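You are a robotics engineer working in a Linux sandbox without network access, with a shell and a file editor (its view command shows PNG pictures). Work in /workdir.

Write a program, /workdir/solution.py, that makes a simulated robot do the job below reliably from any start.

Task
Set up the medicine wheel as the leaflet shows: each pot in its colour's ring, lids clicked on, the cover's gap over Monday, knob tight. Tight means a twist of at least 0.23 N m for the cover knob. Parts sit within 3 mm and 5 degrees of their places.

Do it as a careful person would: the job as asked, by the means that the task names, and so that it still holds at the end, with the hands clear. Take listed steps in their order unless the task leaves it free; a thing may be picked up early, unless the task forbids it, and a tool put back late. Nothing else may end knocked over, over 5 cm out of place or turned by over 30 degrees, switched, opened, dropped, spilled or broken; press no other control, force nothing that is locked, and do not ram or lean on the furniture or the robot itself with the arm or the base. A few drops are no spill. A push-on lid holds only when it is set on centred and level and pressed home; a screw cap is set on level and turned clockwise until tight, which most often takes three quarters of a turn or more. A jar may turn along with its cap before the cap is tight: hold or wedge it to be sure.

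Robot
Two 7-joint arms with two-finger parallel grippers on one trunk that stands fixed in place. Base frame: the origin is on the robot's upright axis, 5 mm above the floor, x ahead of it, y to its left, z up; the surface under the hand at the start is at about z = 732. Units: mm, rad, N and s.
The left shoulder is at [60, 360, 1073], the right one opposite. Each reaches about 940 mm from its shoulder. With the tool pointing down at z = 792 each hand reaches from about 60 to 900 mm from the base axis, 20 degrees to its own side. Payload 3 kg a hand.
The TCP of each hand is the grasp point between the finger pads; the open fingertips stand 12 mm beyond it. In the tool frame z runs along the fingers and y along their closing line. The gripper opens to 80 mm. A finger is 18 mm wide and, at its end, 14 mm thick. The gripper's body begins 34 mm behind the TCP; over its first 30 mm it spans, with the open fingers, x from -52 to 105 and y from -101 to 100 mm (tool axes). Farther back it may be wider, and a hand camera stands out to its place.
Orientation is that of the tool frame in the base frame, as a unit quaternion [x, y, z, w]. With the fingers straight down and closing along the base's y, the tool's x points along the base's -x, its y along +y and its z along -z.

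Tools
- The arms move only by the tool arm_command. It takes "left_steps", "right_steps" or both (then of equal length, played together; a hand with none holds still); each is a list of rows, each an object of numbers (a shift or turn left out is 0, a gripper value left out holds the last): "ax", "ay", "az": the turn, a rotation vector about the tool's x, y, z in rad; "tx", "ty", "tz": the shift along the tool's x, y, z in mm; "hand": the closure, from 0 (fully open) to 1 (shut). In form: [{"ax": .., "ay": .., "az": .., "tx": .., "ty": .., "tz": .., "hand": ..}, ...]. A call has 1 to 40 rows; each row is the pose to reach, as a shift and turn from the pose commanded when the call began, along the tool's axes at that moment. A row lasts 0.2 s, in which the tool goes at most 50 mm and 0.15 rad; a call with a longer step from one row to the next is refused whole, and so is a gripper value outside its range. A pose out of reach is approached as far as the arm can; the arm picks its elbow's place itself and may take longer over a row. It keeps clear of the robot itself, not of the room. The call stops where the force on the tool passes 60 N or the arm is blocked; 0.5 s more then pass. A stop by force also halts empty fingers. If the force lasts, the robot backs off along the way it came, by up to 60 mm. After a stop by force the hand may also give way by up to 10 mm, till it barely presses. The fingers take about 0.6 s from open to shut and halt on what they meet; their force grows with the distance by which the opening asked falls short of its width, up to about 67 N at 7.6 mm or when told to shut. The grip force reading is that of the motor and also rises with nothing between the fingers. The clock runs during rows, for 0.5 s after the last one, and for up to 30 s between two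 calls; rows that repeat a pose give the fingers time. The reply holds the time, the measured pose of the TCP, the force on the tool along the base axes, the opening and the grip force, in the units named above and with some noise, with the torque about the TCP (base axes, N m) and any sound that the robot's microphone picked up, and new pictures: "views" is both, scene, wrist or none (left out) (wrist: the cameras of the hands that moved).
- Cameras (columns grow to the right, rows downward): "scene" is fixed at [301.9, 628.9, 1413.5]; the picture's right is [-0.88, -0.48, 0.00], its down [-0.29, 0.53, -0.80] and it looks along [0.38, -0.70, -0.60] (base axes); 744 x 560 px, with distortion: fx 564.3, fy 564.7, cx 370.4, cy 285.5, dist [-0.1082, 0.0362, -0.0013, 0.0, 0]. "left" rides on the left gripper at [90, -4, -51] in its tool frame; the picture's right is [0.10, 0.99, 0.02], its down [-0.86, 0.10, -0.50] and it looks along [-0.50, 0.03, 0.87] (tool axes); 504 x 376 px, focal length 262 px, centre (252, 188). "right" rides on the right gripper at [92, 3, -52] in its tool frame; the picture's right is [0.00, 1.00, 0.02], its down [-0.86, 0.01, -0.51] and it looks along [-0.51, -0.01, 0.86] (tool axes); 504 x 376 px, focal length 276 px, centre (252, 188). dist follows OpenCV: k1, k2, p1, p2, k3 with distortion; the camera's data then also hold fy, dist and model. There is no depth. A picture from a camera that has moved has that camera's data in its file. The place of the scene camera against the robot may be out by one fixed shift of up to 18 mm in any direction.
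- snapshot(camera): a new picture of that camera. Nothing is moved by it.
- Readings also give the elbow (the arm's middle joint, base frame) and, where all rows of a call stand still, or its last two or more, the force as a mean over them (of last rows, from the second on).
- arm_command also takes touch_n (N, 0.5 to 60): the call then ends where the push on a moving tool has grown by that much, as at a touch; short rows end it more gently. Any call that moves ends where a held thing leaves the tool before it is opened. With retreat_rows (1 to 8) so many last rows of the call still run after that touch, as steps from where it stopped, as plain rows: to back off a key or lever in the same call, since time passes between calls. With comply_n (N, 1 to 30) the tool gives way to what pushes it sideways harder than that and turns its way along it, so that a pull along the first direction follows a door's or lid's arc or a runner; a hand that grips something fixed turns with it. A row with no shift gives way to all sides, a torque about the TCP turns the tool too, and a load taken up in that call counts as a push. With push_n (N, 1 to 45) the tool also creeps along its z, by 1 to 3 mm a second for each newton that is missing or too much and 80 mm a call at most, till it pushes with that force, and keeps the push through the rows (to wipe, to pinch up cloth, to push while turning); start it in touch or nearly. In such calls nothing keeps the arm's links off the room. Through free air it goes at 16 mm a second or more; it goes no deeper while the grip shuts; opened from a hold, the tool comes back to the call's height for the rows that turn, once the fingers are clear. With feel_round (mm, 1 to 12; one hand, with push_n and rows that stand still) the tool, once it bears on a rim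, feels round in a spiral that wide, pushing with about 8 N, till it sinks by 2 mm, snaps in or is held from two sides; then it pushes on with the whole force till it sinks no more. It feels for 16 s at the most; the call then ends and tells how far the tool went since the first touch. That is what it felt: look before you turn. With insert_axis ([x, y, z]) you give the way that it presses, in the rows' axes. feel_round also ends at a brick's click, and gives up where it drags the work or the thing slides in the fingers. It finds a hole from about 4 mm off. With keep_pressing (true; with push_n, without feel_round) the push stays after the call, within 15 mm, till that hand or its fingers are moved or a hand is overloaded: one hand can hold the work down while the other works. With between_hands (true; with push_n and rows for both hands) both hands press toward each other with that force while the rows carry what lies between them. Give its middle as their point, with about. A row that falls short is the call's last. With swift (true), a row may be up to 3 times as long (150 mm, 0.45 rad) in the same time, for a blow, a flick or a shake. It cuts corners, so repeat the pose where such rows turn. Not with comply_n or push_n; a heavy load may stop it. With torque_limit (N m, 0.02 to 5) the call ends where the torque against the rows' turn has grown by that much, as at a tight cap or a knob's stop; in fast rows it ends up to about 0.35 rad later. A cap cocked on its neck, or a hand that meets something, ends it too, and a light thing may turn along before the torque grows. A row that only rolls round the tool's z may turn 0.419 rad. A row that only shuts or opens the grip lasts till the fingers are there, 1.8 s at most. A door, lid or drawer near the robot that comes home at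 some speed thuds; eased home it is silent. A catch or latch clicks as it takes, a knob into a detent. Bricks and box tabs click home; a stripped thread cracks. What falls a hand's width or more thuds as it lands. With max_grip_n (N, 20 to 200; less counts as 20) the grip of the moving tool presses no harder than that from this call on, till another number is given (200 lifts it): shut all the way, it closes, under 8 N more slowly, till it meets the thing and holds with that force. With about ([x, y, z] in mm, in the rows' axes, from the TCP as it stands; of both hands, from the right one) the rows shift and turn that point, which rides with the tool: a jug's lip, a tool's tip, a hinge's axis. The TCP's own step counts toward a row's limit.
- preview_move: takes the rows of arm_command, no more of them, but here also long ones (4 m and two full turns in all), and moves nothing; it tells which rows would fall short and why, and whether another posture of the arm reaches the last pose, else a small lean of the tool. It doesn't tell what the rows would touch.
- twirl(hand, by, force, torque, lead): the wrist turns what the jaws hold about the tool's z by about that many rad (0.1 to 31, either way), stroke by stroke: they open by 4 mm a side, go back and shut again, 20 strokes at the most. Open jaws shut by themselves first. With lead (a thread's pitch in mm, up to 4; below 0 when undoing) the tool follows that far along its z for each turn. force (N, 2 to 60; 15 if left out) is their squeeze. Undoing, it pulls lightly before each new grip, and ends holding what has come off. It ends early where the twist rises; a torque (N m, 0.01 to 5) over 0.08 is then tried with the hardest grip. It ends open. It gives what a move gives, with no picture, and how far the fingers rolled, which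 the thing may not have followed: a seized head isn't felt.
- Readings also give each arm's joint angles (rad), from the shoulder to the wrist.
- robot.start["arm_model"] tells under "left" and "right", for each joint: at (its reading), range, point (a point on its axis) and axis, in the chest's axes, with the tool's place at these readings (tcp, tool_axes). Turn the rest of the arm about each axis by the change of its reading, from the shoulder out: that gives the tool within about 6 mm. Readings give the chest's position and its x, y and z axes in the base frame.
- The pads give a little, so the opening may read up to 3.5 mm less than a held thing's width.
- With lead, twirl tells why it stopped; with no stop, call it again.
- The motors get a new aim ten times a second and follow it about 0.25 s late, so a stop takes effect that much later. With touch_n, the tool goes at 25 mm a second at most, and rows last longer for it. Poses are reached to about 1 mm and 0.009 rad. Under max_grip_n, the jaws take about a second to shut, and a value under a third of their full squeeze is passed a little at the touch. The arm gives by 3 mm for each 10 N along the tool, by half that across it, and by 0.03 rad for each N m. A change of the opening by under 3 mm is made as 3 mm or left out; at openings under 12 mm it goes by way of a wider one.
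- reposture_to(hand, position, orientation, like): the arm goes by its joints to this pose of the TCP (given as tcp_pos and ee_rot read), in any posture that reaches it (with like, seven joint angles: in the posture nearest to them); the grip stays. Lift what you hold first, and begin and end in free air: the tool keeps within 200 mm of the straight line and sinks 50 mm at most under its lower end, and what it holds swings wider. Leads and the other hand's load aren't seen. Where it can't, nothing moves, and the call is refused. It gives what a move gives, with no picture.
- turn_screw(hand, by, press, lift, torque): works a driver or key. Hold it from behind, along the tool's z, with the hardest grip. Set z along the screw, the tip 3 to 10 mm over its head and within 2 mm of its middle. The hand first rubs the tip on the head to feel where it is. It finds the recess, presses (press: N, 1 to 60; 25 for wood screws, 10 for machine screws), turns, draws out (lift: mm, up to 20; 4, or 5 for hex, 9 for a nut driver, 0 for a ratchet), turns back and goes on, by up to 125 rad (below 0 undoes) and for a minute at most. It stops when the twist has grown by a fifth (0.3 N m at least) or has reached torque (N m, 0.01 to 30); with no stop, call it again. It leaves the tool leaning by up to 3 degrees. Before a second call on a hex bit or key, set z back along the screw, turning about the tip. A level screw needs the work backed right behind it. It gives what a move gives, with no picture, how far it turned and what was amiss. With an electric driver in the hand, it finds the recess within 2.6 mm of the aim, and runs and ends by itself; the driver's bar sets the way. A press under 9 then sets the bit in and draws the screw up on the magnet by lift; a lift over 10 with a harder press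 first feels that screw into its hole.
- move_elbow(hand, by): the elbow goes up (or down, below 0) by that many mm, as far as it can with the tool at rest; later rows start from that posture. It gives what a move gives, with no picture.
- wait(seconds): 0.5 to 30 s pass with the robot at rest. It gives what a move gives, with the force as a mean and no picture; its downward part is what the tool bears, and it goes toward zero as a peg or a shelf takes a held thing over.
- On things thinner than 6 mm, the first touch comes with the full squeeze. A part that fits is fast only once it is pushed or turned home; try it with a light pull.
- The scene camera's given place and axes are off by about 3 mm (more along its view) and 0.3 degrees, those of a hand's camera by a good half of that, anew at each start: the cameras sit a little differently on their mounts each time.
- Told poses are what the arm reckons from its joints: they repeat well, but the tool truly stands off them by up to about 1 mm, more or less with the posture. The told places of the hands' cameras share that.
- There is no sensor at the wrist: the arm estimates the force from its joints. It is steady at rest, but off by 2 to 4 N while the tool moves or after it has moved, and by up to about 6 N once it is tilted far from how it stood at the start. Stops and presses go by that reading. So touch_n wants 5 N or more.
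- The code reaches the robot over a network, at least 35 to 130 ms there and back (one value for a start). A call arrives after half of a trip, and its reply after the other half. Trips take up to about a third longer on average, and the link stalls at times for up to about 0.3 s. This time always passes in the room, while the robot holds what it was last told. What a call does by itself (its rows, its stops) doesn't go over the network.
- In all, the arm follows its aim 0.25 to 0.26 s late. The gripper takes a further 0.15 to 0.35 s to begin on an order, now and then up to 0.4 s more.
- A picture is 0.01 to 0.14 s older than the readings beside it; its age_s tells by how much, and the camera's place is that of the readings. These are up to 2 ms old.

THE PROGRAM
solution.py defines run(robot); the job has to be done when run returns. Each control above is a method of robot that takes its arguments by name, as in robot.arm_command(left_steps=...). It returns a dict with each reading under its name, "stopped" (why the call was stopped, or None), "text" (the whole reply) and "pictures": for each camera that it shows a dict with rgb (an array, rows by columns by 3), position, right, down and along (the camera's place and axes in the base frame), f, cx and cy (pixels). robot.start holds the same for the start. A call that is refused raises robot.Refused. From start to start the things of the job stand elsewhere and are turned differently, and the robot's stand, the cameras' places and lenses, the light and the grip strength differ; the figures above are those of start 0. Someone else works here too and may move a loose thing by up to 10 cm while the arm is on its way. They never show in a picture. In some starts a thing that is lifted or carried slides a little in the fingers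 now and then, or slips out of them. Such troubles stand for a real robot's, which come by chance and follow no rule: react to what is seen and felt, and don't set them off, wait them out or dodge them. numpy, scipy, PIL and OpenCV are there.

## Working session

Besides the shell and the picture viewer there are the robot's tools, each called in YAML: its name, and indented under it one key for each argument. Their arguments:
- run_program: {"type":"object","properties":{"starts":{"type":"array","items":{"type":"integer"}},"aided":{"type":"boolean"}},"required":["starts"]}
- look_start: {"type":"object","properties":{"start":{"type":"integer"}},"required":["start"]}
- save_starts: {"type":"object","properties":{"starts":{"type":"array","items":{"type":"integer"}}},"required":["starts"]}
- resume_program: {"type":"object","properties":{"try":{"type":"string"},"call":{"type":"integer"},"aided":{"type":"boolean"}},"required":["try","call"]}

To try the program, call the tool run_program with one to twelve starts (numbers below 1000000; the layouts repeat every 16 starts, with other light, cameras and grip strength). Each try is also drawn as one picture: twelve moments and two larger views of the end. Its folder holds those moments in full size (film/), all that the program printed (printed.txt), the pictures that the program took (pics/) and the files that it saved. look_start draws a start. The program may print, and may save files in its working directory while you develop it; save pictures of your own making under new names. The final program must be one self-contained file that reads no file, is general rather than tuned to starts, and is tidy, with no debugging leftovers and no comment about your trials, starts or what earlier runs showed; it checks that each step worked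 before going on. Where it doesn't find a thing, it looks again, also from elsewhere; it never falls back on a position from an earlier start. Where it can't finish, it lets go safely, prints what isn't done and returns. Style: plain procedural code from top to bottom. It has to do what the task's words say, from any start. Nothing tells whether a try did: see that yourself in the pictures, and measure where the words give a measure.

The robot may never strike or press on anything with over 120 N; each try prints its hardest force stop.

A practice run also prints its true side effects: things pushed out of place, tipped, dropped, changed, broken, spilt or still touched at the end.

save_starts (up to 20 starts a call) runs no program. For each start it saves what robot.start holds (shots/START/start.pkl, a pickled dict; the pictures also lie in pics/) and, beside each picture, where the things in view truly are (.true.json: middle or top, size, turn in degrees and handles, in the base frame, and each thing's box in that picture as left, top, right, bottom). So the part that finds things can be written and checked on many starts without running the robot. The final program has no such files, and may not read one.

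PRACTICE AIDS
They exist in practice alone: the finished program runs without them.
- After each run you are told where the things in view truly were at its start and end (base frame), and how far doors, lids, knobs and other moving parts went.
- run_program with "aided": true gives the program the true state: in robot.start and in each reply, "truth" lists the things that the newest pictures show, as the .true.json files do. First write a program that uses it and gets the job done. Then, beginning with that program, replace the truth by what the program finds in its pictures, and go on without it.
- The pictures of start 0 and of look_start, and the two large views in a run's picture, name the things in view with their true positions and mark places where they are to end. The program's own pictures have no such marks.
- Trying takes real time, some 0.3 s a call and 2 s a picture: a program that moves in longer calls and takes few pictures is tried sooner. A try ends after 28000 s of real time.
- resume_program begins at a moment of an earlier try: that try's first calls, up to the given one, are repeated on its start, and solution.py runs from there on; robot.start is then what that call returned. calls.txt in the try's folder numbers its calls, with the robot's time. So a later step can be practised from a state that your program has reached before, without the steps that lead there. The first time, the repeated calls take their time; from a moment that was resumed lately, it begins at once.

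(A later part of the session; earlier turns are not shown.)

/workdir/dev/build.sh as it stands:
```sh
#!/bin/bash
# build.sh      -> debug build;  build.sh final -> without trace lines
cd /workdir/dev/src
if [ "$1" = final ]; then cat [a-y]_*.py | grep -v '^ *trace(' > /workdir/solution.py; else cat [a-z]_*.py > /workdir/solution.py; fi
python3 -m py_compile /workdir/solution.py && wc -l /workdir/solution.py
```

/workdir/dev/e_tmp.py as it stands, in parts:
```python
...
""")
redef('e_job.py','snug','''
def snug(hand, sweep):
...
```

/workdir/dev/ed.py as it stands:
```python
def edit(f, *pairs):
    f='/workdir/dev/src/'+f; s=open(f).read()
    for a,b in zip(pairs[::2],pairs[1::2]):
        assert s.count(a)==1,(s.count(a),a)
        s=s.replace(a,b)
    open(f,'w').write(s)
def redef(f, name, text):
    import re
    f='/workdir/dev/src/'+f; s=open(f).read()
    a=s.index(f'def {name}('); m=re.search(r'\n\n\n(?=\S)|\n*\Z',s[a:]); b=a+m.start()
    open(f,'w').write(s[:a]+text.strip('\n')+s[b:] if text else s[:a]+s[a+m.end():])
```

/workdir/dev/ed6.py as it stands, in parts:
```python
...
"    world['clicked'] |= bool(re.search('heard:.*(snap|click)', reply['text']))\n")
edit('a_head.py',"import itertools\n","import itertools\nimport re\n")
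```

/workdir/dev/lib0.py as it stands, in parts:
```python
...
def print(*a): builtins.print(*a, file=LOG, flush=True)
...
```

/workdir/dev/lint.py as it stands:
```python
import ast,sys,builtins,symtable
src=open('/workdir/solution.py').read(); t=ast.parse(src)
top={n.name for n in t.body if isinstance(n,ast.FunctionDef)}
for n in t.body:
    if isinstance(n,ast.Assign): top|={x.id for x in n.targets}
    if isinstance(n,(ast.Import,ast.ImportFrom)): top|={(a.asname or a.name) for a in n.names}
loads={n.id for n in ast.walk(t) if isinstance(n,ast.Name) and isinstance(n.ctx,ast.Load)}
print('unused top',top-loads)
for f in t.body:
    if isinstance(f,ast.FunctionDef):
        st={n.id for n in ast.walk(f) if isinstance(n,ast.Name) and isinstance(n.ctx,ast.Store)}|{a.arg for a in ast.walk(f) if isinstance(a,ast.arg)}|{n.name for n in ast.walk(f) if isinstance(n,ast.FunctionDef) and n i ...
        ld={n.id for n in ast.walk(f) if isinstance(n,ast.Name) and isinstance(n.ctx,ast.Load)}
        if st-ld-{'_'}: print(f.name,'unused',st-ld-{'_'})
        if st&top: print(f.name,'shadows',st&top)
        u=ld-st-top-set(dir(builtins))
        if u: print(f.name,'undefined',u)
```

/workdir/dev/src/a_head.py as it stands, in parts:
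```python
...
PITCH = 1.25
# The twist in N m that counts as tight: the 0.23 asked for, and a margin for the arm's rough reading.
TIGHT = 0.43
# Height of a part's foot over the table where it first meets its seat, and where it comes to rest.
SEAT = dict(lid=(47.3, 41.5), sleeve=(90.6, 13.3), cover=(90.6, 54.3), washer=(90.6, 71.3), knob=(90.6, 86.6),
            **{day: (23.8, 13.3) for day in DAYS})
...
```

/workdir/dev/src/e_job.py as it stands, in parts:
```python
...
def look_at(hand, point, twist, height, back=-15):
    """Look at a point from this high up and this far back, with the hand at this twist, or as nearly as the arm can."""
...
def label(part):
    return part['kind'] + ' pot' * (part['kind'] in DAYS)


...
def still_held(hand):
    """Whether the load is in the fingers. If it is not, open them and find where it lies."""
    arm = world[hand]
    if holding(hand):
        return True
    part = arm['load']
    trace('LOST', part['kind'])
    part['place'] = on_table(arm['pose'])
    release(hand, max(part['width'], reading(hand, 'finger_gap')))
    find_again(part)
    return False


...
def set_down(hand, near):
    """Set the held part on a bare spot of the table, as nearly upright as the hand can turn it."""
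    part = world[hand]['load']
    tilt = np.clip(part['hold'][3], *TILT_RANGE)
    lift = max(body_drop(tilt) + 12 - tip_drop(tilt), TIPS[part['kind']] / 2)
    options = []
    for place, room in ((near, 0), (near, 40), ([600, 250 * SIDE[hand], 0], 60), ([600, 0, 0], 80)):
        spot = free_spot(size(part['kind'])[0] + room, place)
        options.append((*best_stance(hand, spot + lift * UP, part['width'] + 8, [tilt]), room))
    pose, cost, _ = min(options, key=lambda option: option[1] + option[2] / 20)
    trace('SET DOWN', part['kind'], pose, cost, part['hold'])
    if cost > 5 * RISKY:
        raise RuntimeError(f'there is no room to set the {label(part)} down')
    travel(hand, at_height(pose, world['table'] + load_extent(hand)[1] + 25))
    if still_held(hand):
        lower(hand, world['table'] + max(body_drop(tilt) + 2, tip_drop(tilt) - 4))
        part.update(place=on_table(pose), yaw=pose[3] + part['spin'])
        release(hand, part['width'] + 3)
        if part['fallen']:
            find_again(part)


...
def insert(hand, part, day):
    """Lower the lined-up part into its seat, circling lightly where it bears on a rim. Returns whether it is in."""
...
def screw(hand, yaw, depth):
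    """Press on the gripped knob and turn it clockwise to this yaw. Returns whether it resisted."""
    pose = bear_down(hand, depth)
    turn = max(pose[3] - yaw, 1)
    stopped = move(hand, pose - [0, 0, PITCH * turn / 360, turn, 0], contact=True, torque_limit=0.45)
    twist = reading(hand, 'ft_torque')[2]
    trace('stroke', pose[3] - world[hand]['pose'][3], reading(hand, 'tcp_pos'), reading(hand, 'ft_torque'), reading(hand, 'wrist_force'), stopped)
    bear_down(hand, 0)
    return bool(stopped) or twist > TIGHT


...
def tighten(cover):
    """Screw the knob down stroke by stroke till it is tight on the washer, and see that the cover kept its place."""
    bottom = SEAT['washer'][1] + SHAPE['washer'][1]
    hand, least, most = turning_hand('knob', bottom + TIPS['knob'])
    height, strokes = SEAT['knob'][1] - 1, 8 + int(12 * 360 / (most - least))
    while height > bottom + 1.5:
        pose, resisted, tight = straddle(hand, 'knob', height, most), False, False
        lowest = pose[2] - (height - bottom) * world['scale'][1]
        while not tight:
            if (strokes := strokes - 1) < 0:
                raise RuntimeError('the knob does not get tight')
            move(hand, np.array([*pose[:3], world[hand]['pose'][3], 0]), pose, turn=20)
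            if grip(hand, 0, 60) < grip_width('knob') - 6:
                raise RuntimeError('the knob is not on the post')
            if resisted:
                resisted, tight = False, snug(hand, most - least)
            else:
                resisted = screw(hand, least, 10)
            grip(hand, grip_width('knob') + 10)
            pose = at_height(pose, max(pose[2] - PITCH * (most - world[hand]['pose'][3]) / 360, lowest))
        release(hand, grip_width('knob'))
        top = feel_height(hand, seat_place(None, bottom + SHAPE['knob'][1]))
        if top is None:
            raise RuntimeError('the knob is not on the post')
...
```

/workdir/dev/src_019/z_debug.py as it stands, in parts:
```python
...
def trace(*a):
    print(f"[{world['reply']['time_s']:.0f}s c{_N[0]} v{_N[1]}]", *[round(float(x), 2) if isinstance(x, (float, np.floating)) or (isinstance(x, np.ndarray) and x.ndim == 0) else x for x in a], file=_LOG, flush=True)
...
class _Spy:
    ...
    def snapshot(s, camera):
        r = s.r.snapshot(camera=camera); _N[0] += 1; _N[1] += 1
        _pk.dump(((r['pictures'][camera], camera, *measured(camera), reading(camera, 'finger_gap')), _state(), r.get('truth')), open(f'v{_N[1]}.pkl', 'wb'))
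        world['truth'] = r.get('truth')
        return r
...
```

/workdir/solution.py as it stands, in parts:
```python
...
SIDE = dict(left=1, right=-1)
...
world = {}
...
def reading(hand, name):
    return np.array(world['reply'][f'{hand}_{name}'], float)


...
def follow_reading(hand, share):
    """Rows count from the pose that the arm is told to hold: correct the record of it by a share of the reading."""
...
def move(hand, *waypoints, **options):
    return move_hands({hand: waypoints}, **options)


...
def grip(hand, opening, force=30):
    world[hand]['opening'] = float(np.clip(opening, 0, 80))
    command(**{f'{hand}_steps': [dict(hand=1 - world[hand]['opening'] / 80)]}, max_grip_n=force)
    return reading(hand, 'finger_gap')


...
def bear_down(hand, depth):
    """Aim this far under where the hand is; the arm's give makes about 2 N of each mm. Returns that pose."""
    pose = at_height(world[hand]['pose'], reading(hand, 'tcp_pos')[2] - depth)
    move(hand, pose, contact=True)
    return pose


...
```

View /workdir/runs/019_start210/film.png

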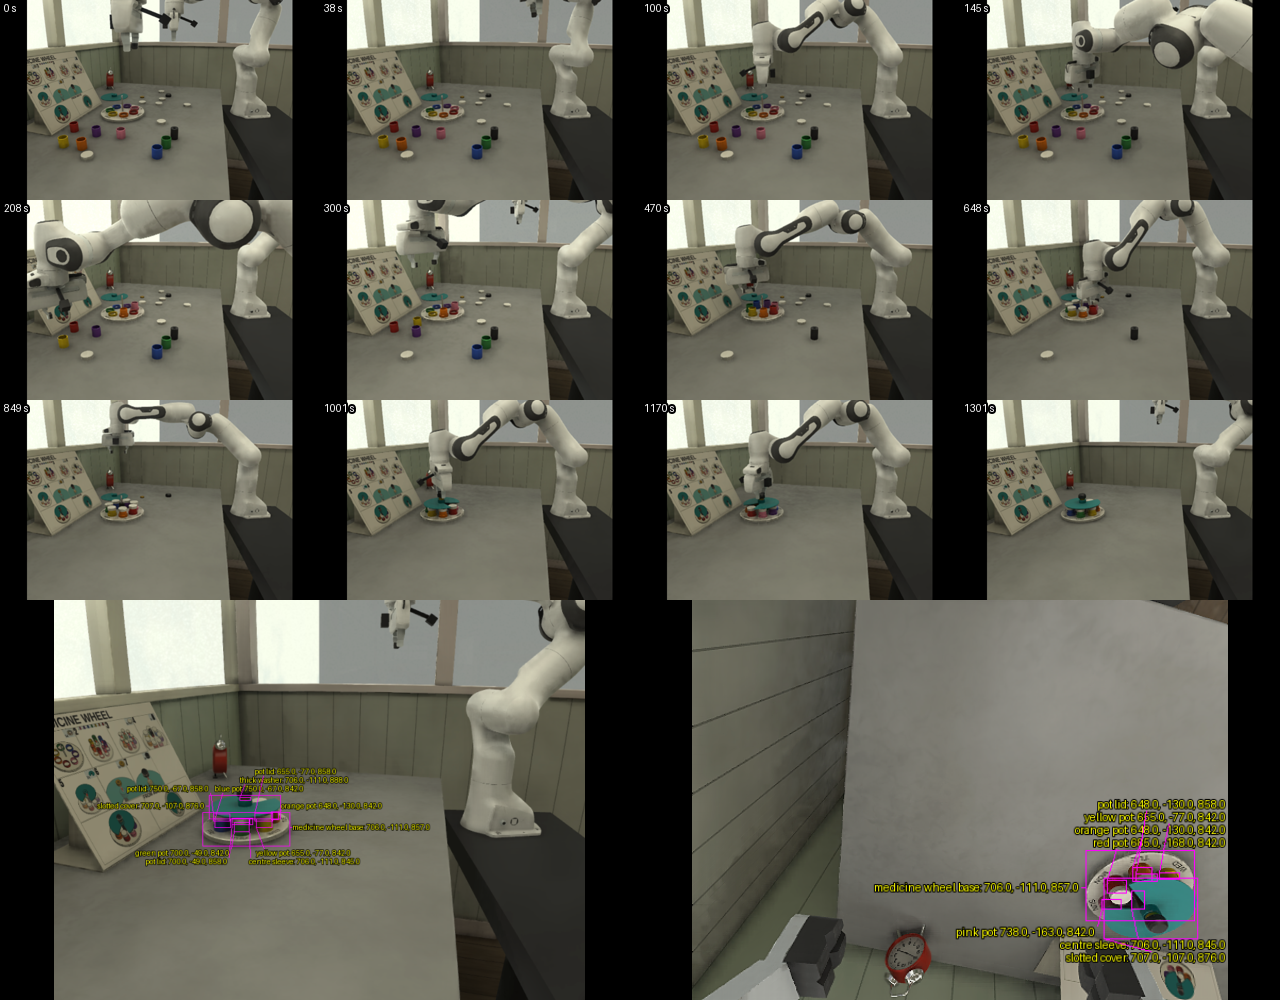

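```bash
cd /workdir/runs/019_start210; ls; cat printed.txt; ls pics | wc -l; ls pics | head; head -5 calls.txt | cut -c1-300; for s in 208 209 211 212 213 214 215; do cat ../019_start$s/printed.txt; done
```

```text
calls.txt
film
film.png
pics
printed.txt
solution.py
416
000_left.json
000_left.png
000_right.json
000_right.png
000_scene.json
000_scene.png
003_left.json
003_left.png
004_right.json
004_right.png
1 1.2 s arm_command
2 2.5 s arm_command
3 2.6 s snapshot
4 2.7 s snapshot
5 3.7 s arm_command
```

```bash
cd /workdir/runs/019_start210; awk '{printf "%s:%s%s ", $1,$2, ($4=="snapshot"?"S":($4=="reposture_to"?"R":""))}' calls.txt | tr ' ' '\n' | tail -290 | tr '\n' ' '; echo; ls pics | grep png | tail -12; cat /workdir/dev/x3.py
```

```text
600:928.3 601:929.5 602:929.5S 603:933.2 604:933.3S 605:934.4 606:934.5S 607:935.3 608:938.9 609:939.7 610:941.0 611:942.6 612:949.6 613:949.7S 614:950.7 615:950.8S 616:951.7 617:953.3 618:956.1 619:956.9 620:958.1 621:958.8 622:968.0 623:968.8 624:970.2 625:971.4 626:971.5S 627:980.2 628:981.1 629:981.2S 630:982.4 631:984.4 632:985.4 633:987.0 634:987.8 635:995.8 636:996.5 637:997.5 638:1001.1 639:1002.7 640:1003.5 641:1013.2 642:1013.9 643:1015.1 644:1018.9 645:1020.5 646:1021.3 647:1030.6 648:1031.4 649:1032.5 650:1036.1 651:1037.8 652:1038.5 653:1046.5 654:1047.3 655:1048.4 656:1052.0 657:1053.7 658:1054.4 659:1062.4 660:1063.2 661:1064.1 662:1067.7 663:1069.4 664:1070.1 665:1078.9 666:1079.7 667:1080.6 668:1084.2 669:1085.9 670:1086.6 671:1094.1 672:1094.8 673:1096.0 674:1099.5 675:1101.2 676:1102.0 677:1102.9 678:1103.6 679:1104.4 680:1105.2 681:1105.9 682:1106.7 683:1107.5 684:1108.2 685:1109.0 686:1109.8 687:1110.5 688:1111.3 689:1112.1 690:1112.8 691:1113.6 692:1114.4 693:1115.2 694:1116.0 695:1116.8 696:1117.6 697:1118.3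 698:1119.3 699:1120.8 700:1122.5 701:1123.3 702:1124.3 703:1125.1 704:1126.2 705:1127.2 706:1128.9 707:1129.7 708:1130.4 709:1131.2 710:1132.0 711:1132.7 712:1133.5 713:1134.3 714:1135.0 715:1135.8 716:1136.6 717:1137.4 718:1138.1 719:1138.9 720:1139.7 721:1140.5 722:1141.2 723:1142.0 724:1142.8 725:1143.5 726:1144.3 727:1145.1 728:1145.8 729:1147.0 730:1148.6 731:1150.2 732:1151.0 733:1151.9 734:1152.7 735:1153.8 736:1154.8 737:1156.5 738:1157.3 739:1158.0 740:1158.8 741:1159.6 742:1160.3 743:1161.1 744:1161.9 745:1162.6 746:1163.4 747:1164.2 748:1164.9 749:1165.7 750:1166.5 751:1167.2 752:1168.1 753:1168.8 754:1169.7 755:1170.5 756:1171.2 757:1172.0 758:1172.8 759:1173.5 760:1174.7 761:1176.3 762:1178.0 763:1178.7 764:1180.2 765:1181.0 766:1182.1 767:1183.1 768:1184.8 769:1185.5 770:1186.3 771:1187.1 772:1187.8 773:1188.6 774:1189.4 775:1190.2 776:1190.9 777:1191.7 778:1192.5 779:1193.2 780:1194.0 781:1194.9 782:1195.6 783:1196.4 784:1197.2 785:1198.0 786:1198.7 787:1199.5 788:1200.3 789:1201.0 790:1201.9 791:1202.9 792:1204.5 793:1206.1 794:1206.9 795:1207.9 796:1208.7 797:1209.9 798:1210.8 799:1212.5 800:1213.3 801:1214.1 802:1214.8 803:1215.6 804:1216.4 805:1217.1 806:1217.9 807:1218.7 808:1219.5 809:1220.2 810:1221.0 811:1221.8 812:1222.5 813:1223.3 814:1224.1 815:1224.8 816:1225.6 817:1226.4 818:1227.1 819:1227.9 820:1228.7 821:1229.5 822:1230.6 823:1232.2 824:1233.9 825:1234.6 826:1235.6 827:1236.4 828:1237.6 829:1238.5 830:1240.2 831:1241.0 832:1241.7 833:1242.5 834:1243.3 835:1244.1 836:1244.8 837:1245.6 838:1246.4 839:1247.1 840:1247.9 841:1248.7 842:1249.4 843:1250.2 844:1251.0 845:1251.7 846:1252.5 847:1253.3 848:1254.0 849:1254.8 850:1255.6 851:1256.3 852:1257.3 853:1258.5 854:1260.0 855:1261.7 856:1262.5 857:1263.7 858:1264.5 859:1265.7 860:1266.6 861:1268.3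 862:1269.2 863:1270.0 864:1270.7 865:1271.5 866:1272.3 867:1273.1 868:1273.9 869:1274.7 870:1275.4 871:1276.2 872:1277.0 873:1277.8 874:1278.5 875:1279.3 876:1280.1 877:1280.8 878:1282.2 879:1283.0 880:1284.1 881:1285.4 882:1288.6 883:1289.3 884:1294.7 885:1294.8S 886:1296.6 887:1296.7S 888:1296.8S 889:1301.2 
645_right.png
647_right.png
652_right.png
654_right.png
656_right.png
664_right.png
666_right.png
677_right.png
680_right.png
941_right.png
943_right.png
944_right.png

# experiment: torque against angle at the knob's seat
def fit_skip(kinds, _f=fit_parts):
    return None if kinds[0] in DAYS + ['lid'] else _f(kinds)
fit_parts = fit_skip
def _steps(hand, d, n, tag):
    o = [round(reading(hand, 'ft_torque')[2], 2)]
    for k in range(n):
        move(hand, world[hand]['pose'] + [0, 0, 0, d, 0], contact=True)
        o.append(round(reading(hand, 'ft_torque')[2], 2))
    trace(tag, d, ' '.join(f'{x:.2f}' for x in o), 'lag', wrapped(bearing(measured(hand)[1][:, 1]) - 90 - world[hand]['pose'][3]), reading(hand, 'wrist_force'))
def tighten(cover):
    bottom = SEAT['washer'][1] + SHAPE['washer'][1]
    hand, least, most = turning_hand('knob', bottom + TIPS['knob'])
    height = SEAT['knob'][1] - 1
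    pose, resisted = straddle(hand, 'knob', height, most), 0
    lowest = pose[2] - (height - bottom) * world['scale'][1]
    for k in range(14):
        move(hand, pose, turn=20)
        grip(hand, 0, 60)
        resisted = resisted + 1 if screw(hand, least) else 0
        grip(hand, grip_width('knob') + 10)
        pose = at_height(pose, max(pose[2] - PITCH * (most - world[hand]['pose'][3]) / 360, lowest))
        if resisted > 1: break
    def regrip(press=7, force=60):
        move(hand, at_height(world[hand]['pose'], reading(hand, 'tcp_pos')[2]), contact=True)
        grip(hand, grip_width('knob') + 10)
        move(hand, pose, turn=20)
        move(hand, at_height(pose, pose[2] + 110)); track_wheel(look(hand)); pose[:2] = world['wheel'][:2]; move(hand, at_height(pose, pose[2] + 25)); lower(hand, pose[2], 4.0)
        grip(hand, 0, force)
        move(hand, at_height(pose, reading(hand, 'tcp_pos')[2] - press), contact=True)
    pose[3] -= 70
    regrip(); _steps(hand, 1.0, 25, 'BACK')
    regrip(); _steps(hand, -1.5, 45, 'FORTH')
    regrip(); _steps(hand, 1.0, 25, 'BACK')
    regrip(20, 200); _steps(hand, -2.0, 45, 'HARD')
    regrip(); _steps(hand, 1.0, 25, 'BACK')
    move(hand, at_height(world[hand]['pose'], reading(hand, 'tcp_pos')[2]), contact=True)
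    release(hand, grip_width('knob'))
```

```bash
cd /workdir/dev && cat > x4.py <<'E'

# experiment: resumed with the open fingers round the knob
def run(robot):
    robot = _Spy(robot)
    world.clear()
    world.update(robot=robot, reply=robot.start, clicked=False, busy='right', parts=[], scale=np.ones(2), mount={h: np.zeros(6) for h in SIDE})
    for hand in SIDE:
        world[hand] = dict(pose=np.zeros(5), opening=float(reading(hand, 'finger_gap')), load=None)
        follow_reading(hand, 1)
    hand = min(SIDE, key=lambda h: world[h]['pose'][2])
    pose = world[hand]['pose'].copy(); pose[4] = 0
    def yaws():
        r = robot.r.snapshot(camera=hand)
        return {t['name'][-6:]: t.get('turn', t.get('turned')) for t in r['truth'] if any(w in t['name'] for w in ('base', 'cover'))} or r['truth'][0]
    trace('truth0', robot.r.snapshot(camera=hand)['truth'][:2])
    for depth in (12, 18, 24, 12):
        move(hand, np.array([*pose[:3], world[hand]['pose'][3], 0]), pose, turn=20)
        t0 = reading(hand, 'ft_torque')[2]
        grip(hand, 0, 60)
        p = bear_down(hand, depth)
        o = [t0, reading(hand, 'ft_torque')[2]]
        trace('before', yaws(), reading(hand, 'wrist_force'))
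        for k in range(1, 11):
            move(hand, p - [0, 0, 0, 3 * k, 0], contact=True)
            o.append(reading(hand, 'ft_torque')[2])
        trace('depth', depth, np.array(o), reading(hand, 'wrist_force'), reading(hand, 'tcp_pos') - pose[:3], yaws())
        bear_down(hand, 0)
        grip(hand, 46)
E
./build.sh && cat x4.py >> ../solution.py; python3 -c "
import json,glob
print(open(sorted(glob.glob('/workdir/shots/*/pics/*.true.json')+glob.glob('/workdir/shots/*/*.true.json'))[0]).read()[:500])"
```

```text
1589 /workdir/solution.py
{"time_s": 0.0, "things": [{"name": "medicine wheel base", "centre": [716.0, -70.0, 776.0], "size": [222.0, 222.0, 88.0], "yaw": -164.0, "tilt": 0, "foot_top_z": [732.0, 821.0], "box": [124, 203, 231, 285]}, {"name": "red pot", "centre": [549.0, 131.0, 749.0], "size": [36.0, 36.0, 34.0], "yaw": 94.0, "tilt": 0, "foot_top_z": [732.0, 766.0], "box": [275, 179, 296, 205]}, {"name": "orange pot", "centre": [857.0, 265.0, 749.0], "size": [36.0, 36.0, 34.0], "yaw": 15.0, "tilt": 0, "foot_top_z": [732.
```

```bash
cd /workdir/dev && sed -i "s/t.get('turn', t.get('turned'))/t['yaw']/; s/('base', 'cover'))/('base', 'cover', 'washer'))/" x4.py && ./build.sh && cat x4.py >> ../solution.py
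```

```text
1589 /workdir/solution.py
```

resume_program:
  try: "019_start210"
  call: 674
  aided: true

```text
start 210: the program ran to its end; ended at 1155 s after 69 calls; force stops 0; side effects: the hand isn't clear of week washer; picture: runs/020_start210/film.png
truly, at the start (base frame, mm): medicine wheel base middle [708.0, -114.0, 857.0], turned -110.0 degrees; red pot middle [856.0, 89.0, 828.0], turned -66.0 degrees; orange pot middle [766.0, 210.0, 828.0], turned -126.0 degrees; yellow pot middle [838.0, 205.0, 828.0], turned -90.0 degrees; green pot middle [484.0, 169.0, 828.0], turned -84.0 degrees; blue pot middle [510.0, 229.0, 828.0], turned -145.0 degrees; purple pot middle [752.0, 114.0, 828.0], turned 71.0 degrees; pink pot middle [655.0, 118.0, 828.0], turned -12.0 degrees; centre sleeve middle [458.0, 106.0, 831.0], turned 42.0 degrees; slotted cover middle [834.0, -382.0, 819.0], turned -3.0 degrees; thick washer middle [659.0, -387.0, 814.0], turned 78.0 degrees; pot lid middle [515.0, -24.0, 816.0], turned 73.0 degrees; pot lid middle [394.0, -253.0, 816.0], turned 82.0 degrees; pot lid middle [550.0, -509.0, 816.0], turned -156.0 degrees; pot lid middle [533.0, -347.0, 816.0], turned -23.0 degrees; pot lid middle [546.0, -265.0, 816.0], turned -175.0 degrees
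truly, at the end (base frame, mm): medicine wheel base middle [707.0, -112.0, 857.0], turned -143.0 degrees; red pot middle [670.0, -64.0, 842.0], turned -140.0 degrees; orange pot middle [722.0, -53.0, 842.0], turned -161.0 degrees; yellow pot middle [763.0, -88.0, 842.0], turned -92.0 degrees; blue pot middle [719.0, -173.0, 842.0], turned -176.0 degrees; purple pot middle [667.0, -160.0, 842.0], turned 19.0 degrees; pink pot middle [645.0, -111.0, 842.0], turned -45.0 degrees; centre sleeve middle [707.0, -112.0, 845.0], turned 9.0 degrees; slotted cover middle [709.0, -115.0, 876.0], turned -143.0 degrees; thick washer middle [707.0, -112.0, 888.0], turned 44.0 degrees; pot lid middle [719.0, -173.0, 858.0], turned 50.0 degrees; pot lid middle [763.0, -88.0, 858.0], turned -56.0 degrees; pot lid middle [722.0, -53.0, 858.0], turned 152.0 degrees; pot lid middle [670.0, -64.0, 858.0], turned -153.0 degrees; pot lid middle [645.0, -111.0, 858.0], turned -104.0 degrees; cover knob middle [707.0, -112.0, 902.0], turned -144.0 degrees
```

```bash
cd /workdir/runs/020_start210; cat log.txt | cut -c1-330; grep -h -A12 "stroke" ../016_start*/log.txt | grep -v "wheel" | tail -12 | cut -c1-420
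```

```text
[1100s c0 v0] truth0 [{'name': 'medicine wheel base', 'centre': [712.0, -111.0, 857.0], 'size': [208.0, 208.0, 95.0], 'yaw': -108.0, 'tilt': 0, 'foot_top_z': [810.0, 905.0]}, {'name': 'red pot', 'centre': [653.0, -92.0, 842.0], 'size': [34.0, 34.0, 36.0], 'yaw': -106.0, 'tilt': 0, 'foot_top_z': [824.0, 860.0]}]
[1103s c3 v0] before {'l base': -108.0, ' cover': -108.0, 'washer': 79.0} [-8.3 -3.1 21.9]
[1111s c13 v0] depth 12 [-0.12 -0.14  0.19  0.2   0.08  0.36  0.28  0.33  0.52  0.61  0.45  0.58] [-1.1  0.4 16.6] [ 1.9  1.4 -1.7] {'l base': -113.0, ' cover': -113.0, 'washer': 75.0}
[1117s c18 v0] before {'l base': -114.0, ' cover': -114.0, 'washer': 73.0} [-8.1 -4.1 31.2]
[1125s c28 v0] depth 18 [-0.14 -0.05  0.45  0.4   0.44  0.37  0.29  0.28  0.11  0.13  0.06  0.33] [ 0.7 -2.4 21.6] [ 2.8  1.1 -4.4] {'l base': -114.0, ' cover': -114.0, 'washer': 73.0}
[1131s c33 v0] before {'l base': -115.0, ' cover': -115.0, 'washer': 72.0} [-9.7 -3.8 38.3]
[1139s c43 v0] depth 24 [-0.13 -0.05  0.28  0.58  0.32  0.3   0.34  0.42  0.32  0.5   0.32  0.17] [ 3.5 -0.3 27. ] [ 5.1  0.9 -7.3] {'l base': -115.0, ' cover': -116.0, 'washer': 72.0}
[1145s c48 v0] before {'l base': -116.0, ' cover': -116.0, 'washer': 71.0} [-8.1 -0.7 20.7]
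[1152s c58 v0] depth 12 [-0.28 -0.24  0.2   0.28  0.47  0.53  0.28  0.44  0.52  0.47  0.49  0.55] [ 1.4  0.8 18.7] [2.3 1.4 0.1] {'l base': -142.0, ' cover': -142.0, 'washer': 45.0}
[472s c280 v94] stroke 272.0 [ 702.9 -129.4  888. ] [ 0.34 -0.26  0.03] [-2.2 -6.5 12.2] None
[480s c285 v94] pressed [-0.22 -0.01 -0.08] [-4.2 -4.2 10.8]
[480s c286 v94] STOP stopped in row 14 (right hand): the torque grew by the amount asked; the commanded pose is now the measured one
[483s c286 v94] stroke 94.43 [ 702.6 -128.8  888.4] [-0.16  0.46 -0.09] [ 0.2 -0.3  1. ] stopped in row 14 (right hand): the torque grew by the amount asked; the commanded pose is now the measured one
[489s c291 v94] pressed [-0.02  0.07 -0.02] [-3.4 -6.2 10.4]
[489s c292 v94] STOP stopped in row 3 (right hand): the torque grew by the amount asked; the commanded pose is now the measured one
[490s c292 v94] stroke 6.32 [ 703.7 -128.5  887.9] [ 0.14  0.19 -0.44] [ 0.9 -2.   0.5] stopped in row 3 (right hand): the torque grew by the amount asked; the commanded pose is now the measured one
[523s c328 v95] BACK 1.0 0.07 -0.30 -0.22 -0.27 -0.29 -0.22 -0.18 -0.11 -0.03 -0.08 -0.05 -0.01 0.03 -0.09 -0.22 -0.19 -0.20 -0.22 -0.17 -0.30 -0.38 -0.42 -0.43 -0.45 -0.29 -0.30 lag -0.83 [-3.9 -4.   7.4]
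[569s c382 v96] FORTH -1.5 0.06 0.14 0.34 0.32 0.12 0.26 0.10 0.03 -0.05 0.10 0.16 0.12 0.15 0.37 0.48 0.30 0.44 0.31 0.43 0.33 0.44 0.58 0.71 0.67 0.61 0.75 0.72 0.91 0.82 0.96 0.87 0.94 0.90 0.91 0.73 0.72 0.71 0.62 0.60 0.67 0.61 0.35 0.58 0.38 0.44 0.47 lag 1.27 [ 2.6 -0.4  4.6]
[599s c416 v97] BACK 1.0 0.11 -0.56 -0.79 -0.83 -0.65 -0.66 -0.84 -0.87 -0.84 -0.80 -0.90 -0.85 -0.71 -0.53 -0.47 -0.71 -0.57 -0.38 -0.51 -0.57 -0.63 -0.68 -0.59 -0.52 -0.20 -0.31 lag -0.61 [-6.1 -1.5  8.3]
[646s c470 v98] HARD -2.0 -0.12 0.05 0.33 0.44 0.56 0.59 0.42 0.14 0.35 0.24 0.23 0.10 0.34 0.41 0.45 0.65 0.54 0.52 0.70 0.53 0.90 0.55 0.92 0.77 0.90 1.05 0.88 0.81 1.01 1.17 1.04 0.94 0.92 1.20 0.93 1.29 0.93 1.09 1.08 0.76 0.45 0.47 0.63 0.10 0.36 0.68 lag 1.18 [-21.5 -15.1  21.4]
[654s c473 v98] END cpu 37.66
```

```bash
cd /workdir/runs; grep -H "SNUG\|base turned" 017_*/log.txt 018_*/log.txt | cut -c1-260
```

```text
017_start100/log.txt:[788s c533 v170] SNUG [0.82 0.87 0.92] [-4.6 -6.2 29.8] [ 0.84  0.59 11.8 ]
017_start100/log.txt:[803s c542 v171] base turned 1.14
017_start101/log.txt:[796s c556 v168] SNUG [0.4  0.6  0.66 0.57 0.57 0.79 0.97] [-10.1   2.6  21.3] [ 1.15  0.32 12.  ]
017_start101/log.txt:[808s c565 v169] base turned 4.01
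017_start102/log.txt:[863s c591 v171] SNUG [ 0.35  0.01  0.22  0.07  0.03  0.05 -0.07 -0.08  0.2   0.32  0.43  0.55  0.66  0.46] [-5.1  2.1 12. ] [ 0.19 -0.49  6.7 ]
017_start102/log.txt:[875s c600 v172] base turned 1.71
017_start103/log.txt:[801s c540 v168] SNUG [0.45 0.55 0.58 0.3  0.58 0.44 0.39 0.46 0.43 0.74 0.78 0.93] [-1.2 -4.4 21.2] [ 4.08 -0.11 10.9 ]
017_start103/log.txt:[816s c549 v169] base turned 1.02
017_start106/log.txt:[845s c577 v171] SNUG [0.58 0.66 0.84 0.7  0.69 0.56 0.61 0.64 0.67 0.46 0.35 0.18 0.36 0.36] [ 1.6 -2.6 16.7] [3.37 0.3  9.6 ]
017_start106/log.txt:[860s c586 v172] base turned 0.51
017_start96/log.txt:[893s c583 v171] SNUG [0.35 0.39 0.57 0.58 0.67 0.77 0.97] [-8.  -3.  24.6] [ 0.98  0.39 11.3 ]
017_start96/log.txt:[909s c592 v172] base turned 0.36
017_start99/log.txt:[883s c560 v171] SNUG [0.76 0.79 0.79] [-9.2  6.1 21.3] [ 0.43 -0.02 11.6 ]
017_start99/log.txt:[897s c569 v172] base turned -0.32
018_start104/log.txt:[892s c586 v168] SNUG [ 0.32  0.15  0.1  -0.01  0.2   0.53  0.48  0.64  0.8   0.77  0.85] [-3.1 -0.4 17.9] [ 0.89  2.86 10.3 ] True
018_start104/log.txt:[907s c595 v169] base turned -3.35
018_start105/log.txt:[1390s c790 v242] SNUG [-0.04 -0.06 -0.05  0.06  0.44  0.38  0.41  0.49  0.65  0.58  0.69  0.54  0.62  0.59] [-1.4  1.8 18.6] [ 3.  -2.6 10. ] True
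018_start105/log.txt:[1401s c799 v243] base turned -4.45
018_start107/log.txt:[855s c584 v171] SNUG [0.52 0.51 0.6  0.55 0.4  0.41 0.28 0.25 0.22 0.13 0.08 0.33 0.74 0.83 0.81] [ 1.9 -2.5  9.3] [1.79 0.54 5.5 ] True
018_start107/log.txt:[869s c593 v172] base turned -1.32
018_start108/log.txt:[1007s c650 v189] SNUG [-0.12  0.49  0.77  0.8   0.74] [-1.3 -3.7 16.6] [ 1.39  1.24 10.7 ] True
018_start108/log.txt:[1022s c659 v190] base turned 1.47
018_start109/log.txt:[883s c579 v181] SNUG [0.52 0.68 0.61 0.91 0.79] [-6.3 -4.8 23.1] [ 0.52  0.55 11.8 ] True
018_start109/log.txt:[899s c588 v182] base turned 0.27
018_start110/log.txt:[885s c583 v181] SNUG [0.25 0.7  0.86 0.69 0.68 0.5  0.57 0.75 1.04] [-2.2 -5.1 19.5] [ 2.82  1.54 11.4 ] True
018_start110/log.txt:[900s c592 v182] base turned -1.95
018_start111/log.txt:[858s c593 v168] SNUG [0.4  0.59 0.54 0.41 0.38 0.4  0.58 0.71 0.78 0.76 0.9 ] [ 0.9 -0.7 16.5] [ 2.67  0.37 10.5 ] True
018_start111/log.txt:[873s c602 v169] base turned -0.81
018_start97/log.txt:[798s c541 v168] SNUG [0.25 0.3  0.28 0.36 0.35 0.23 0.28 0.35 0.77 0.62 0.72 0.47 0.48 0.67 0.83 0.78] [ 0.5  2.2 13.2] [2.55 1.62 8.1 ] True
018_start97/log.txt:[813s c550 v169] base turned -15.84
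018_start98/log.txt:[883s c574 v192] SNUG [0.37 0.49 0.51 0.81 0.75 0.74] [-4.5 -2.9 21.3] [ 2.41  1.   12.2 ] True
018_start98/log.txt:[898s c583 v193] base turned -2.78
```

```bash
cd /workdir/runs; python3 - <<'E'
import re,glob,numpy as np
for f in sorted(glob.glob('01[78]_*/log.txt')):
    o=[]
    for l in open(f):
        m=re.search(r'\] stroke (\S+) \[.*?\] \[(.*?)\] \[(.*?)\] (\w+)',l)
        if m: o.append(f"{float(m[1]):.0f}:{float(m[2].split()[2]):.2f}{'*' if m[4]!='None' else ''}")
    if o: print(f[:12],' '.join(o))
E
sed -n 1,16p 020_start210/replies.txt | cut -c1-200
```

```text
017_start100 276:0.10 276:0.09 276:0.01 276:0.00 276:0.02 276:0.03 256:0.07*
017_start101 156:0.05 276:0.19 276:-0.11 276:-0.01 276:0.06 276:0.01 276:-0.07 72:-0.33*
017_start102 276:0.04 276:-0.15 276:-0.11 276:0.00 276:-0.01 276:-0.07 276:-0.11 276:-0.03 276:-0.29 163:-0.13*
017_start103 272:0.10 272:0.03 272:0.07 272:0.09 272:0.09 272:0.01 272:-0.01 272:0.26 13:-0.03*
017_start106 272:0.17 272:0.08 272:-0.04 272:0.02 272:0.01 272:-0.01 272:0.02 272:-0.01 74:-0.25*
017_start96/ 272:0.15 272:-0.02 272:0.01 272:-0.02 272:-0.01 272:0.06 272:0.02 272:0.13 272:0.09 194:0.09*
017_start99/ 276:0.23 276:0.16 276:0.26 276:0.18 276:0.20 276:0.11 276:0.26 225:0.03*
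018_start104 276:0.00 276:-0.03 276:-0.16 276:-0.03 276:0.09 276:-0.03 276:-0.10 276:-0.11 209:-0.54*
018_start105 272:-0.29 272:-0.03 272:-0.13 272:-0.15 272:-0.12 272:-0.08 272:-0.12 103:-0.12*
018_start107 272:-0.07 272:0.06 272:0.04 272:-0.02 272:-0.13 272:-0.03 272:-0.10 220:-0.19*
018_start108 276:0.12 276:0.17 276:-0.01 276:0.14 276:0.03 276:0.20 276:0.03 276:0.01 276:0.00 230:0.01*
018_start109 272:-0.04 272:0.10 272:0.04 272:0.07 272:0.07 272:-0.08 272:0.18 272:0.15 130:-0.18*
018_start110 272:0.04 272:-0.02 272:0.09 272:0.21 272:0.10 272:0.02 272:0.17 272:0.08 271:0.13*
018_start111 272:-0.08 272:-0.03 272:-0.16 272:-0.20 272:-0.03 272:-0.07 272:-0.03 272:-0.08 66:-0.28*
018_start97/ 276:0.10 276:0.06 276:0.05 276:-0.01 276:0.13 276:0.08 249:-0.04*
018_start98/ 276:-0.03 276:-0.01 276:0.01 276:-0.09 276:0.03 276:-0.01 276:0.14 226:0.01*
1 1100.6 right 2 {} [710.9, -112.1, 906.5] F [-0.7, 0.9, 0.4] T [0.1, 0.0, -0.12] gap 45.2 q [0.136, 0.649, 0.276, 1.588, -0.206, 0.932, -3.222] []
2 1102.3 right 1 {'max_grip_n': 60} [710.8, -112.0, 906.5] F [-0.1, 1.0, 0.5] T [0.12, 0.06, -0.09] gap 34.4 q [0.136, 0.649, 0.276, 1.588, -0.206, 0.932, -3.222] []
3 1103.0 right 1 {} [710.9, -112.0, 906.5] F [-8.3, -3.1, 21.9] T [0.11, 0.26, -0.14] gap 34.4 q [0.134, 0.651, 0.278, 1.588, -0.206, 0.929, -3.222] []
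4 1103.8 right 1 {} [712.1, -111.2, 906.0] F [-5.2, -2.6, 20.3] T [0.15, 0.08, 0.19] gap 34.4 q [0.143, 0.651, 0.269, 1.585, -0.208, 0.927, -3.18] []
5 1104.6 right 1 {} [712.5, -111.0, 905.6] F [-4.4, -1.7, 20.2] T [0.03, -0.09, 0.2] gap 34.0 q [0.154, 0.651, 0.258, 1.585, -0.206, 0.923, -3.133] []
6 1105.5 right 1 {} [712.4, -111.1, 905.3] F [-1.6, 0.3, 18.7] T [-0.03, 0.08, 0.08] gap 33.4 q [0.157, 0.653, 0.253, 1.583, -0.192, 0.927, -3.082] []
7 1106.3 right 1 {} [712.4, -111.1, 905.2] F [-1.4, -1.0, 18.3] T [0.12, 0.03, 0.36] gap 33.2 q [0.161, 0.649, 0.246, 1.587, -0.187, 0.922, -3.046] []
8 1107.1 right 1 {} [712.4, -111.1, 905.0] F [-1.0, -0.5, 17.0] T [0.08, 0.1, 0.28] gap 33.1 q [0.168, 0.648, 0.237, 1.59, -0.18, 0.913, -2.993] []
9 1107.8 right 1 {} [712.3, -111.1, 904.9] F [-0.6, 0.7, 16.7] T [0.12, 0.08, 0.33] gap 32.9 q [0.173, 0.646, 0.23, 1.59, -0.171, 0.915, -2.946] []
10 1108.6 right 1 {} [712.5, -111.0, 904.8] F [0.8, 0.2, 16.3] T [0.07, 0.09, 0.52] gap 32.7 q [0.183, 0.646, 0.22, 1.588, -0.169, 0.916, -2.897] []
11 1109.3 right 1 {} [712.5, -111.0, 904.8] F [-0.6, -0.3, 16.5] T [0.18, -0.04, 0.61] gap 32.7 q [0.188, 0.646, 0.213, 1.588, -0.164, 0.916, -2.854] []
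12 1110.1 right 1 {} [712.6, -111.3, 904.8] F [-0.4, -0.2, 16.2] T [0.33, 0.04, 0.45] gap 32.7 q [0.197, 0.644, 0.202, 1.588, -0.157, 0.915, -2.796] []
13 1110.9 right 1 {} [712.7, -110.9, 904.8] F [-1.1, 0.4, 16.6] T [0.15, 0.04, 0.58] gap 32.7 q [0.204, 0.644, 0.195, 1.587, -0.154, 0.915, -2.756] []
14 1111.8 right 1 {} [711.3, -111.8, 904.9] F [-0.4, 0.5, 0.5] T [0.02, -0.16, 0.06] gap 32.7 q [0.204, 0.639, 0.194, 1.597, -0.15, 0.913, -2.738] []
15 1112.9 right 1 {'max_grip_n': 30} [710.5, -112.1, 904.7] F [-0.6, -0.5, 0.0] T [0.3, 0.11, -0.07] gap 45.8 q [0.204, 0.641, 0.194, 1.59, -0.147, 0.925, -2.735] []
16 1114.3 right 3 {} [711.5, -112.1, 906.1] F [-0.5, 0.2, 0.4] T [0.33, 0.08, -0.14] gap 45.8 q [0.147, 0.653, 0.264, 1.578, -0.199, 0.944, -3.232] []
```

```bash
cd /workdir/runs; python3 - <<'E'
import re,glob,numpy as np
for f in sorted(glob.glob('01[78]_*/replies.txt')):
    L=open(f).read().split('\n')
    tz=lambda l: float(re.search(r' T \[(.*?)\]',l)[1].split(',')[2])
    idx=[i for i,l in enumerate(L) if "'max_grip_n': 60" in l]
    if not idx: continue
    back=[tz(L[i-1]) for i in idx]
    free=[tz(L[i+2]) for i in idx if 'torque_limit' in L[i+2] and 'stopped' not in L[i+2]]
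    opened=[tz(L[i+4]) for i in idx if 'max_grip_n' in L[i+4]]
    z=np.mean(back+opened)
    s=[np.array(m.split(),float) for m in re.findall(r'SNUG \[(.*?)\]',open(f.replace('replies','log')).read())][0]
    e=0;n=None
    for k,t in enumerate(s):
        e=max(0,e+t-z-0.3)
        if e>1.2 and n is None: n=k+1
    print(f[:12],'back %.2f±%.2f opened %.2f±%.2f free %.2f'%(np.mean(back),np.std(back),np.mean(opened),np.std(opened),np.mean(free)),'steps',len(s),'new',n,'%.2f'%e)
E
```

```text
017_start100 back 0.05±0.08 opened 0.03±0.04 free 0.03 steps 3 new 3 1.59
017_start101 back 0.00±0.07 opened 0.00±0.04 free 0.01 steps 7 new 5 2.44
017_start102 back -0.09±0.06 opened -0.08±0.09 free -0.10 steps 14 new 14 1.36
017_start103 back 0.05±0.06 opened 0.03±0.06 free 0.08 steps 12 new 10 2.54
017_start106 back 0.06±0.08 opened 0.01±0.03 free 0.01 steps 14 new 4 2.89
017_start96/ back 0.07±0.07 opened 0.05±0.06 free 0.03 steps 7 new 7 1.80
017_start99/ back 0.15±0.06 opened 0.17±0.04 free 0.19 steps 3 new None 0.97
018_start104 back 0.01±0.06 opened -0.01±0.07 free -0.05 steps 11 new 9 2.26
018_start105 back -0.16±0.06 opened -0.14±0.04 free -0.10 steps 14 new 9 3.92
018_start107 back -0.07±0.07 opened -0.06±0.07 free -0.03 steps 15 new 4 3.15
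018_start108 back 0.05±0.06 opened 0.07±0.08 free 0.07 steps 5 new 5 1.35
018_start109 back 0.02±0.04 opened 0.03±0.04 free 0.08 steps 5 new 4 1.87
018_start110 back -0.02±0.05 opened 0.06±0.06 free 0.09 steps 9 new 4 3.27
018_start111 back -0.06±0.05 opened -0.09±0.07 free -0.09 steps 11 new 6 3.93
018_start97/ back 0.03±0.05 opened 0.02±0.03 free 0.06 steps 16 new 12 2.75
018_start98/ back -0.02±0.06 opened -0.00±0.06 free 0.01 steps 6 new 5 1.93
```

```bash
cd /workdir/dev && python3 - <<'E'
from ed import *
edit('a_head.py', """# The twist in N m that counts as tight: the 0.23 asked for, and a margin for the arm's rough reading.
TIGHT = 0.43
""", """# Twists in N m: what counts as tight (the 0.23 asked for and a margin), and what ends a running stroke.
TIGHT = 0.31
RESISTING = 0.45
""")
edit('e_job.py', "torque_limit=0.45)", "torque_limit=RESISTING)", "or twist > TIGHT", "or twist > RESISTING",
"""    height, strokes = SEAT['knob'][1] - 1, 8 + int(12 * 360 / (most - least))
""", """    height, strokes, idle = SEAT['knob'][1] - 1, 8 + int(12 * 360 / (most - least)), []
""",
"""pose, turn=20)
""", """pose, turn=20)
            idle.append(reading(hand, 'ft_torque')[2])
""", "snug(hand, most - least)", "snug(hand, most - least, np.mean(idle))")
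redef('e_job.py','snug','''
def snug(hand, sweep, zero):
    """Hold the wheel down by the gripped knob and turn that on in small steps. Returns whether it got tight.

    The twist counts from zero, its reading with open fingers. One reading is rough, so the surplus is summed.
    """
    pose, surplus, tight = bear_down(hand, 13), 0.0, False
    for turn in np.arange(3, min(sweep, 60) + 1, 3):
        move(hand, pose - [0, 0, 0, turn, 0], contact=True)
        surplus = max(0.0, surplus + reading(hand, 'ft_torque')[2] - zero - TIGHT)
        trace('SNUG', turn, reading(hand, 'ft_torque')[2] - zero, surplus)
        if tight := surplus > 1.3:
            break
    bear_down(hand, 0)
    return tight
''')
E
./build.sh final; python3 lint.py; awk 'length>120 {print FNR": "length}' ../solution.py
cd ../runs; for s in 208 209 211 212 213 214 215; do echo $s $(tail -75 019_start$s/calls.txt | awk '{d=$2-p; p=$2; if(NR>1) printf "%s", (d<0.95?".":"|")}'); done
python3 - <<'E'
from PIL import Image
import glob
ims=[]
for s in range(208,216):
    f=sorted(glob.glob(f'/workdir/runs/019_start{s}/pics/*.png'))[-1]
    ims.append(Image.open(f).convert('RGB').resize((378,282)))
W=Image.new('RGB',(378*4,282*2))
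for k,i in enumerate(ims): W.paste(i,(k%4*378,k//4*282))
W.save('/workdir/dev/ends.png')
E
```

```text
1530 /workdir/solution.py
unused top {'run'}
solid_points unused {'cost'}
208 |||.|..||.|..||.|.|||.|..||.|..||.|.|||.|.|||.|.|||.|..||.....|.|||.|.|..|
209 |.||.||.||||.|.|||.|.|||.|.|||.|.|||.|.|||.|.|||..|.........|.|.|||.|.|..|
211 |.||.||.||||.|.|||.|.|||.|..||.|.|||.|.|||.|.|||.|||||........|.|||.|.|..|
212 .||.|.||.||.||||.|.|||.|.|||.|.|||.|.|||.|.|||.|.|||..........|.|||.|.|..|
213 |.|..|.|.||.||.||||.|.|||.|.|||.|.|||.|.|||.|.|||.|.|||.......|.|||.|.|..|
214 |||.|.|||.|.|||.|.|||.|.|||.|.|||.|.|||.|.|||.|.|||.|.|||.....|.|||.|.|..|
215 |||.|.|||.|.|||.|.|||.|.|||.|.|||.|.|||.|.|||.|...............|.|||.|.|..|
```

View /workdir/dev/ends.png

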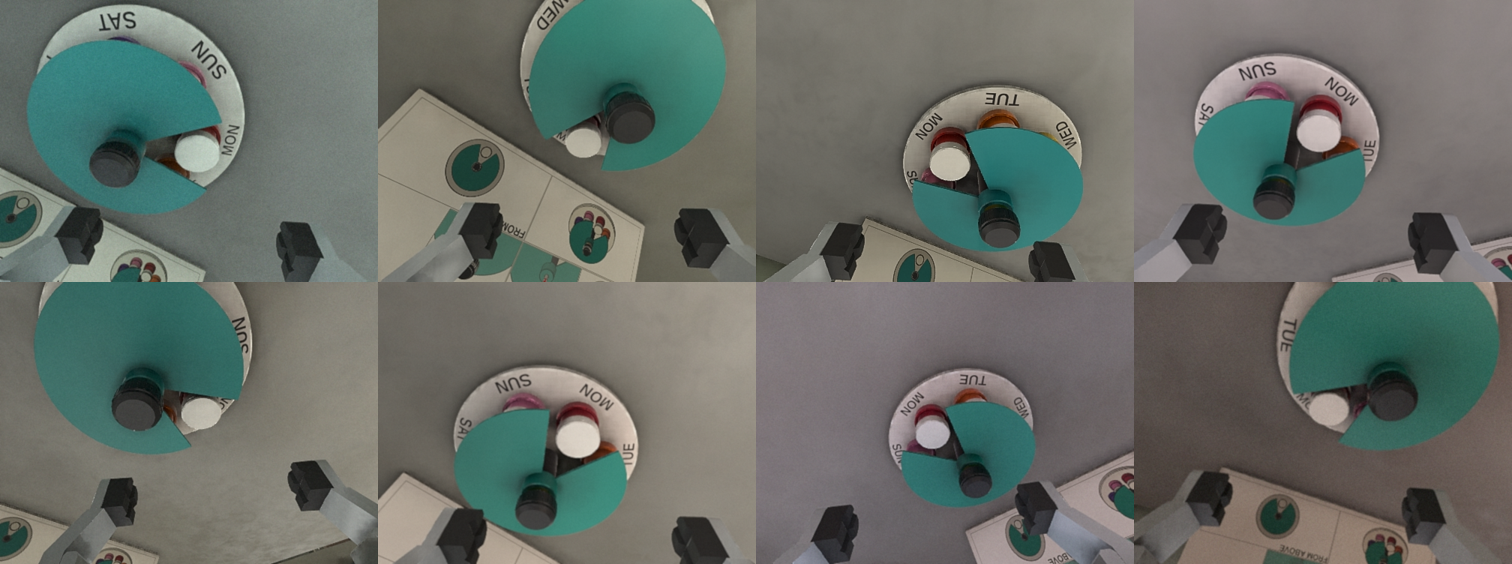

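```bash
cd /workdir/dev && python3 - <<'E'
from ed import *
redef('e_job.py','snug','''
def snug(hand, sweep, zero):
    """Hold the wheel down by the gripped knob and turn that on in small steps. Returns whether it got tight.

    The twist counts from zero, its reading with open fingers. One reading is rough, so the latest are summed.
    """
    pose, twists, tight = bear_down(hand, 13), [], False
    for turn in np.arange(3, min(sweep, 60) + 1, 3):
        move(hand, pose - [0, 0, 0, turn, 0], contact=True)
        twists.insert(0, reading(hand, 'ft_torque')[2] - zero)
        if tight := np.cumsum(np.array(twists) - TIGHT).max() > 1.3:
            print(f'The knob took a twist of about {np.mean(twists[:4]):.2f} N m.')
            break
    trace('SNUG', np.array(twists[::-1]), zero, tight)
    bear_down(hand, 0)
    return tight
''')
edit('e_job.py', """    trace('LOST', part['kind'])
""", """    trace('LOST', part['kind'])
    print(f'The {label(part)} is not in the fingers; looking for it.')
""",
"""        if still_held(hand):
            set_down(hand, part['place'])
        look_at(""", """        if still_held(hand):
            print(f'The {label(part)} did not go into its seat; setting it down to take it anew.')
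            set_down(hand, part['place'])
        look_at(""")
E
./build.sh final; python3 lint.py; awk 'length>120 {print FNR": "length}' ../solution.py; rm -rf src_021; cp -r src src_021
```

```text
1533 /workdir/solution.py
unused top {'run'}
solid_points unused {'cost'}
```

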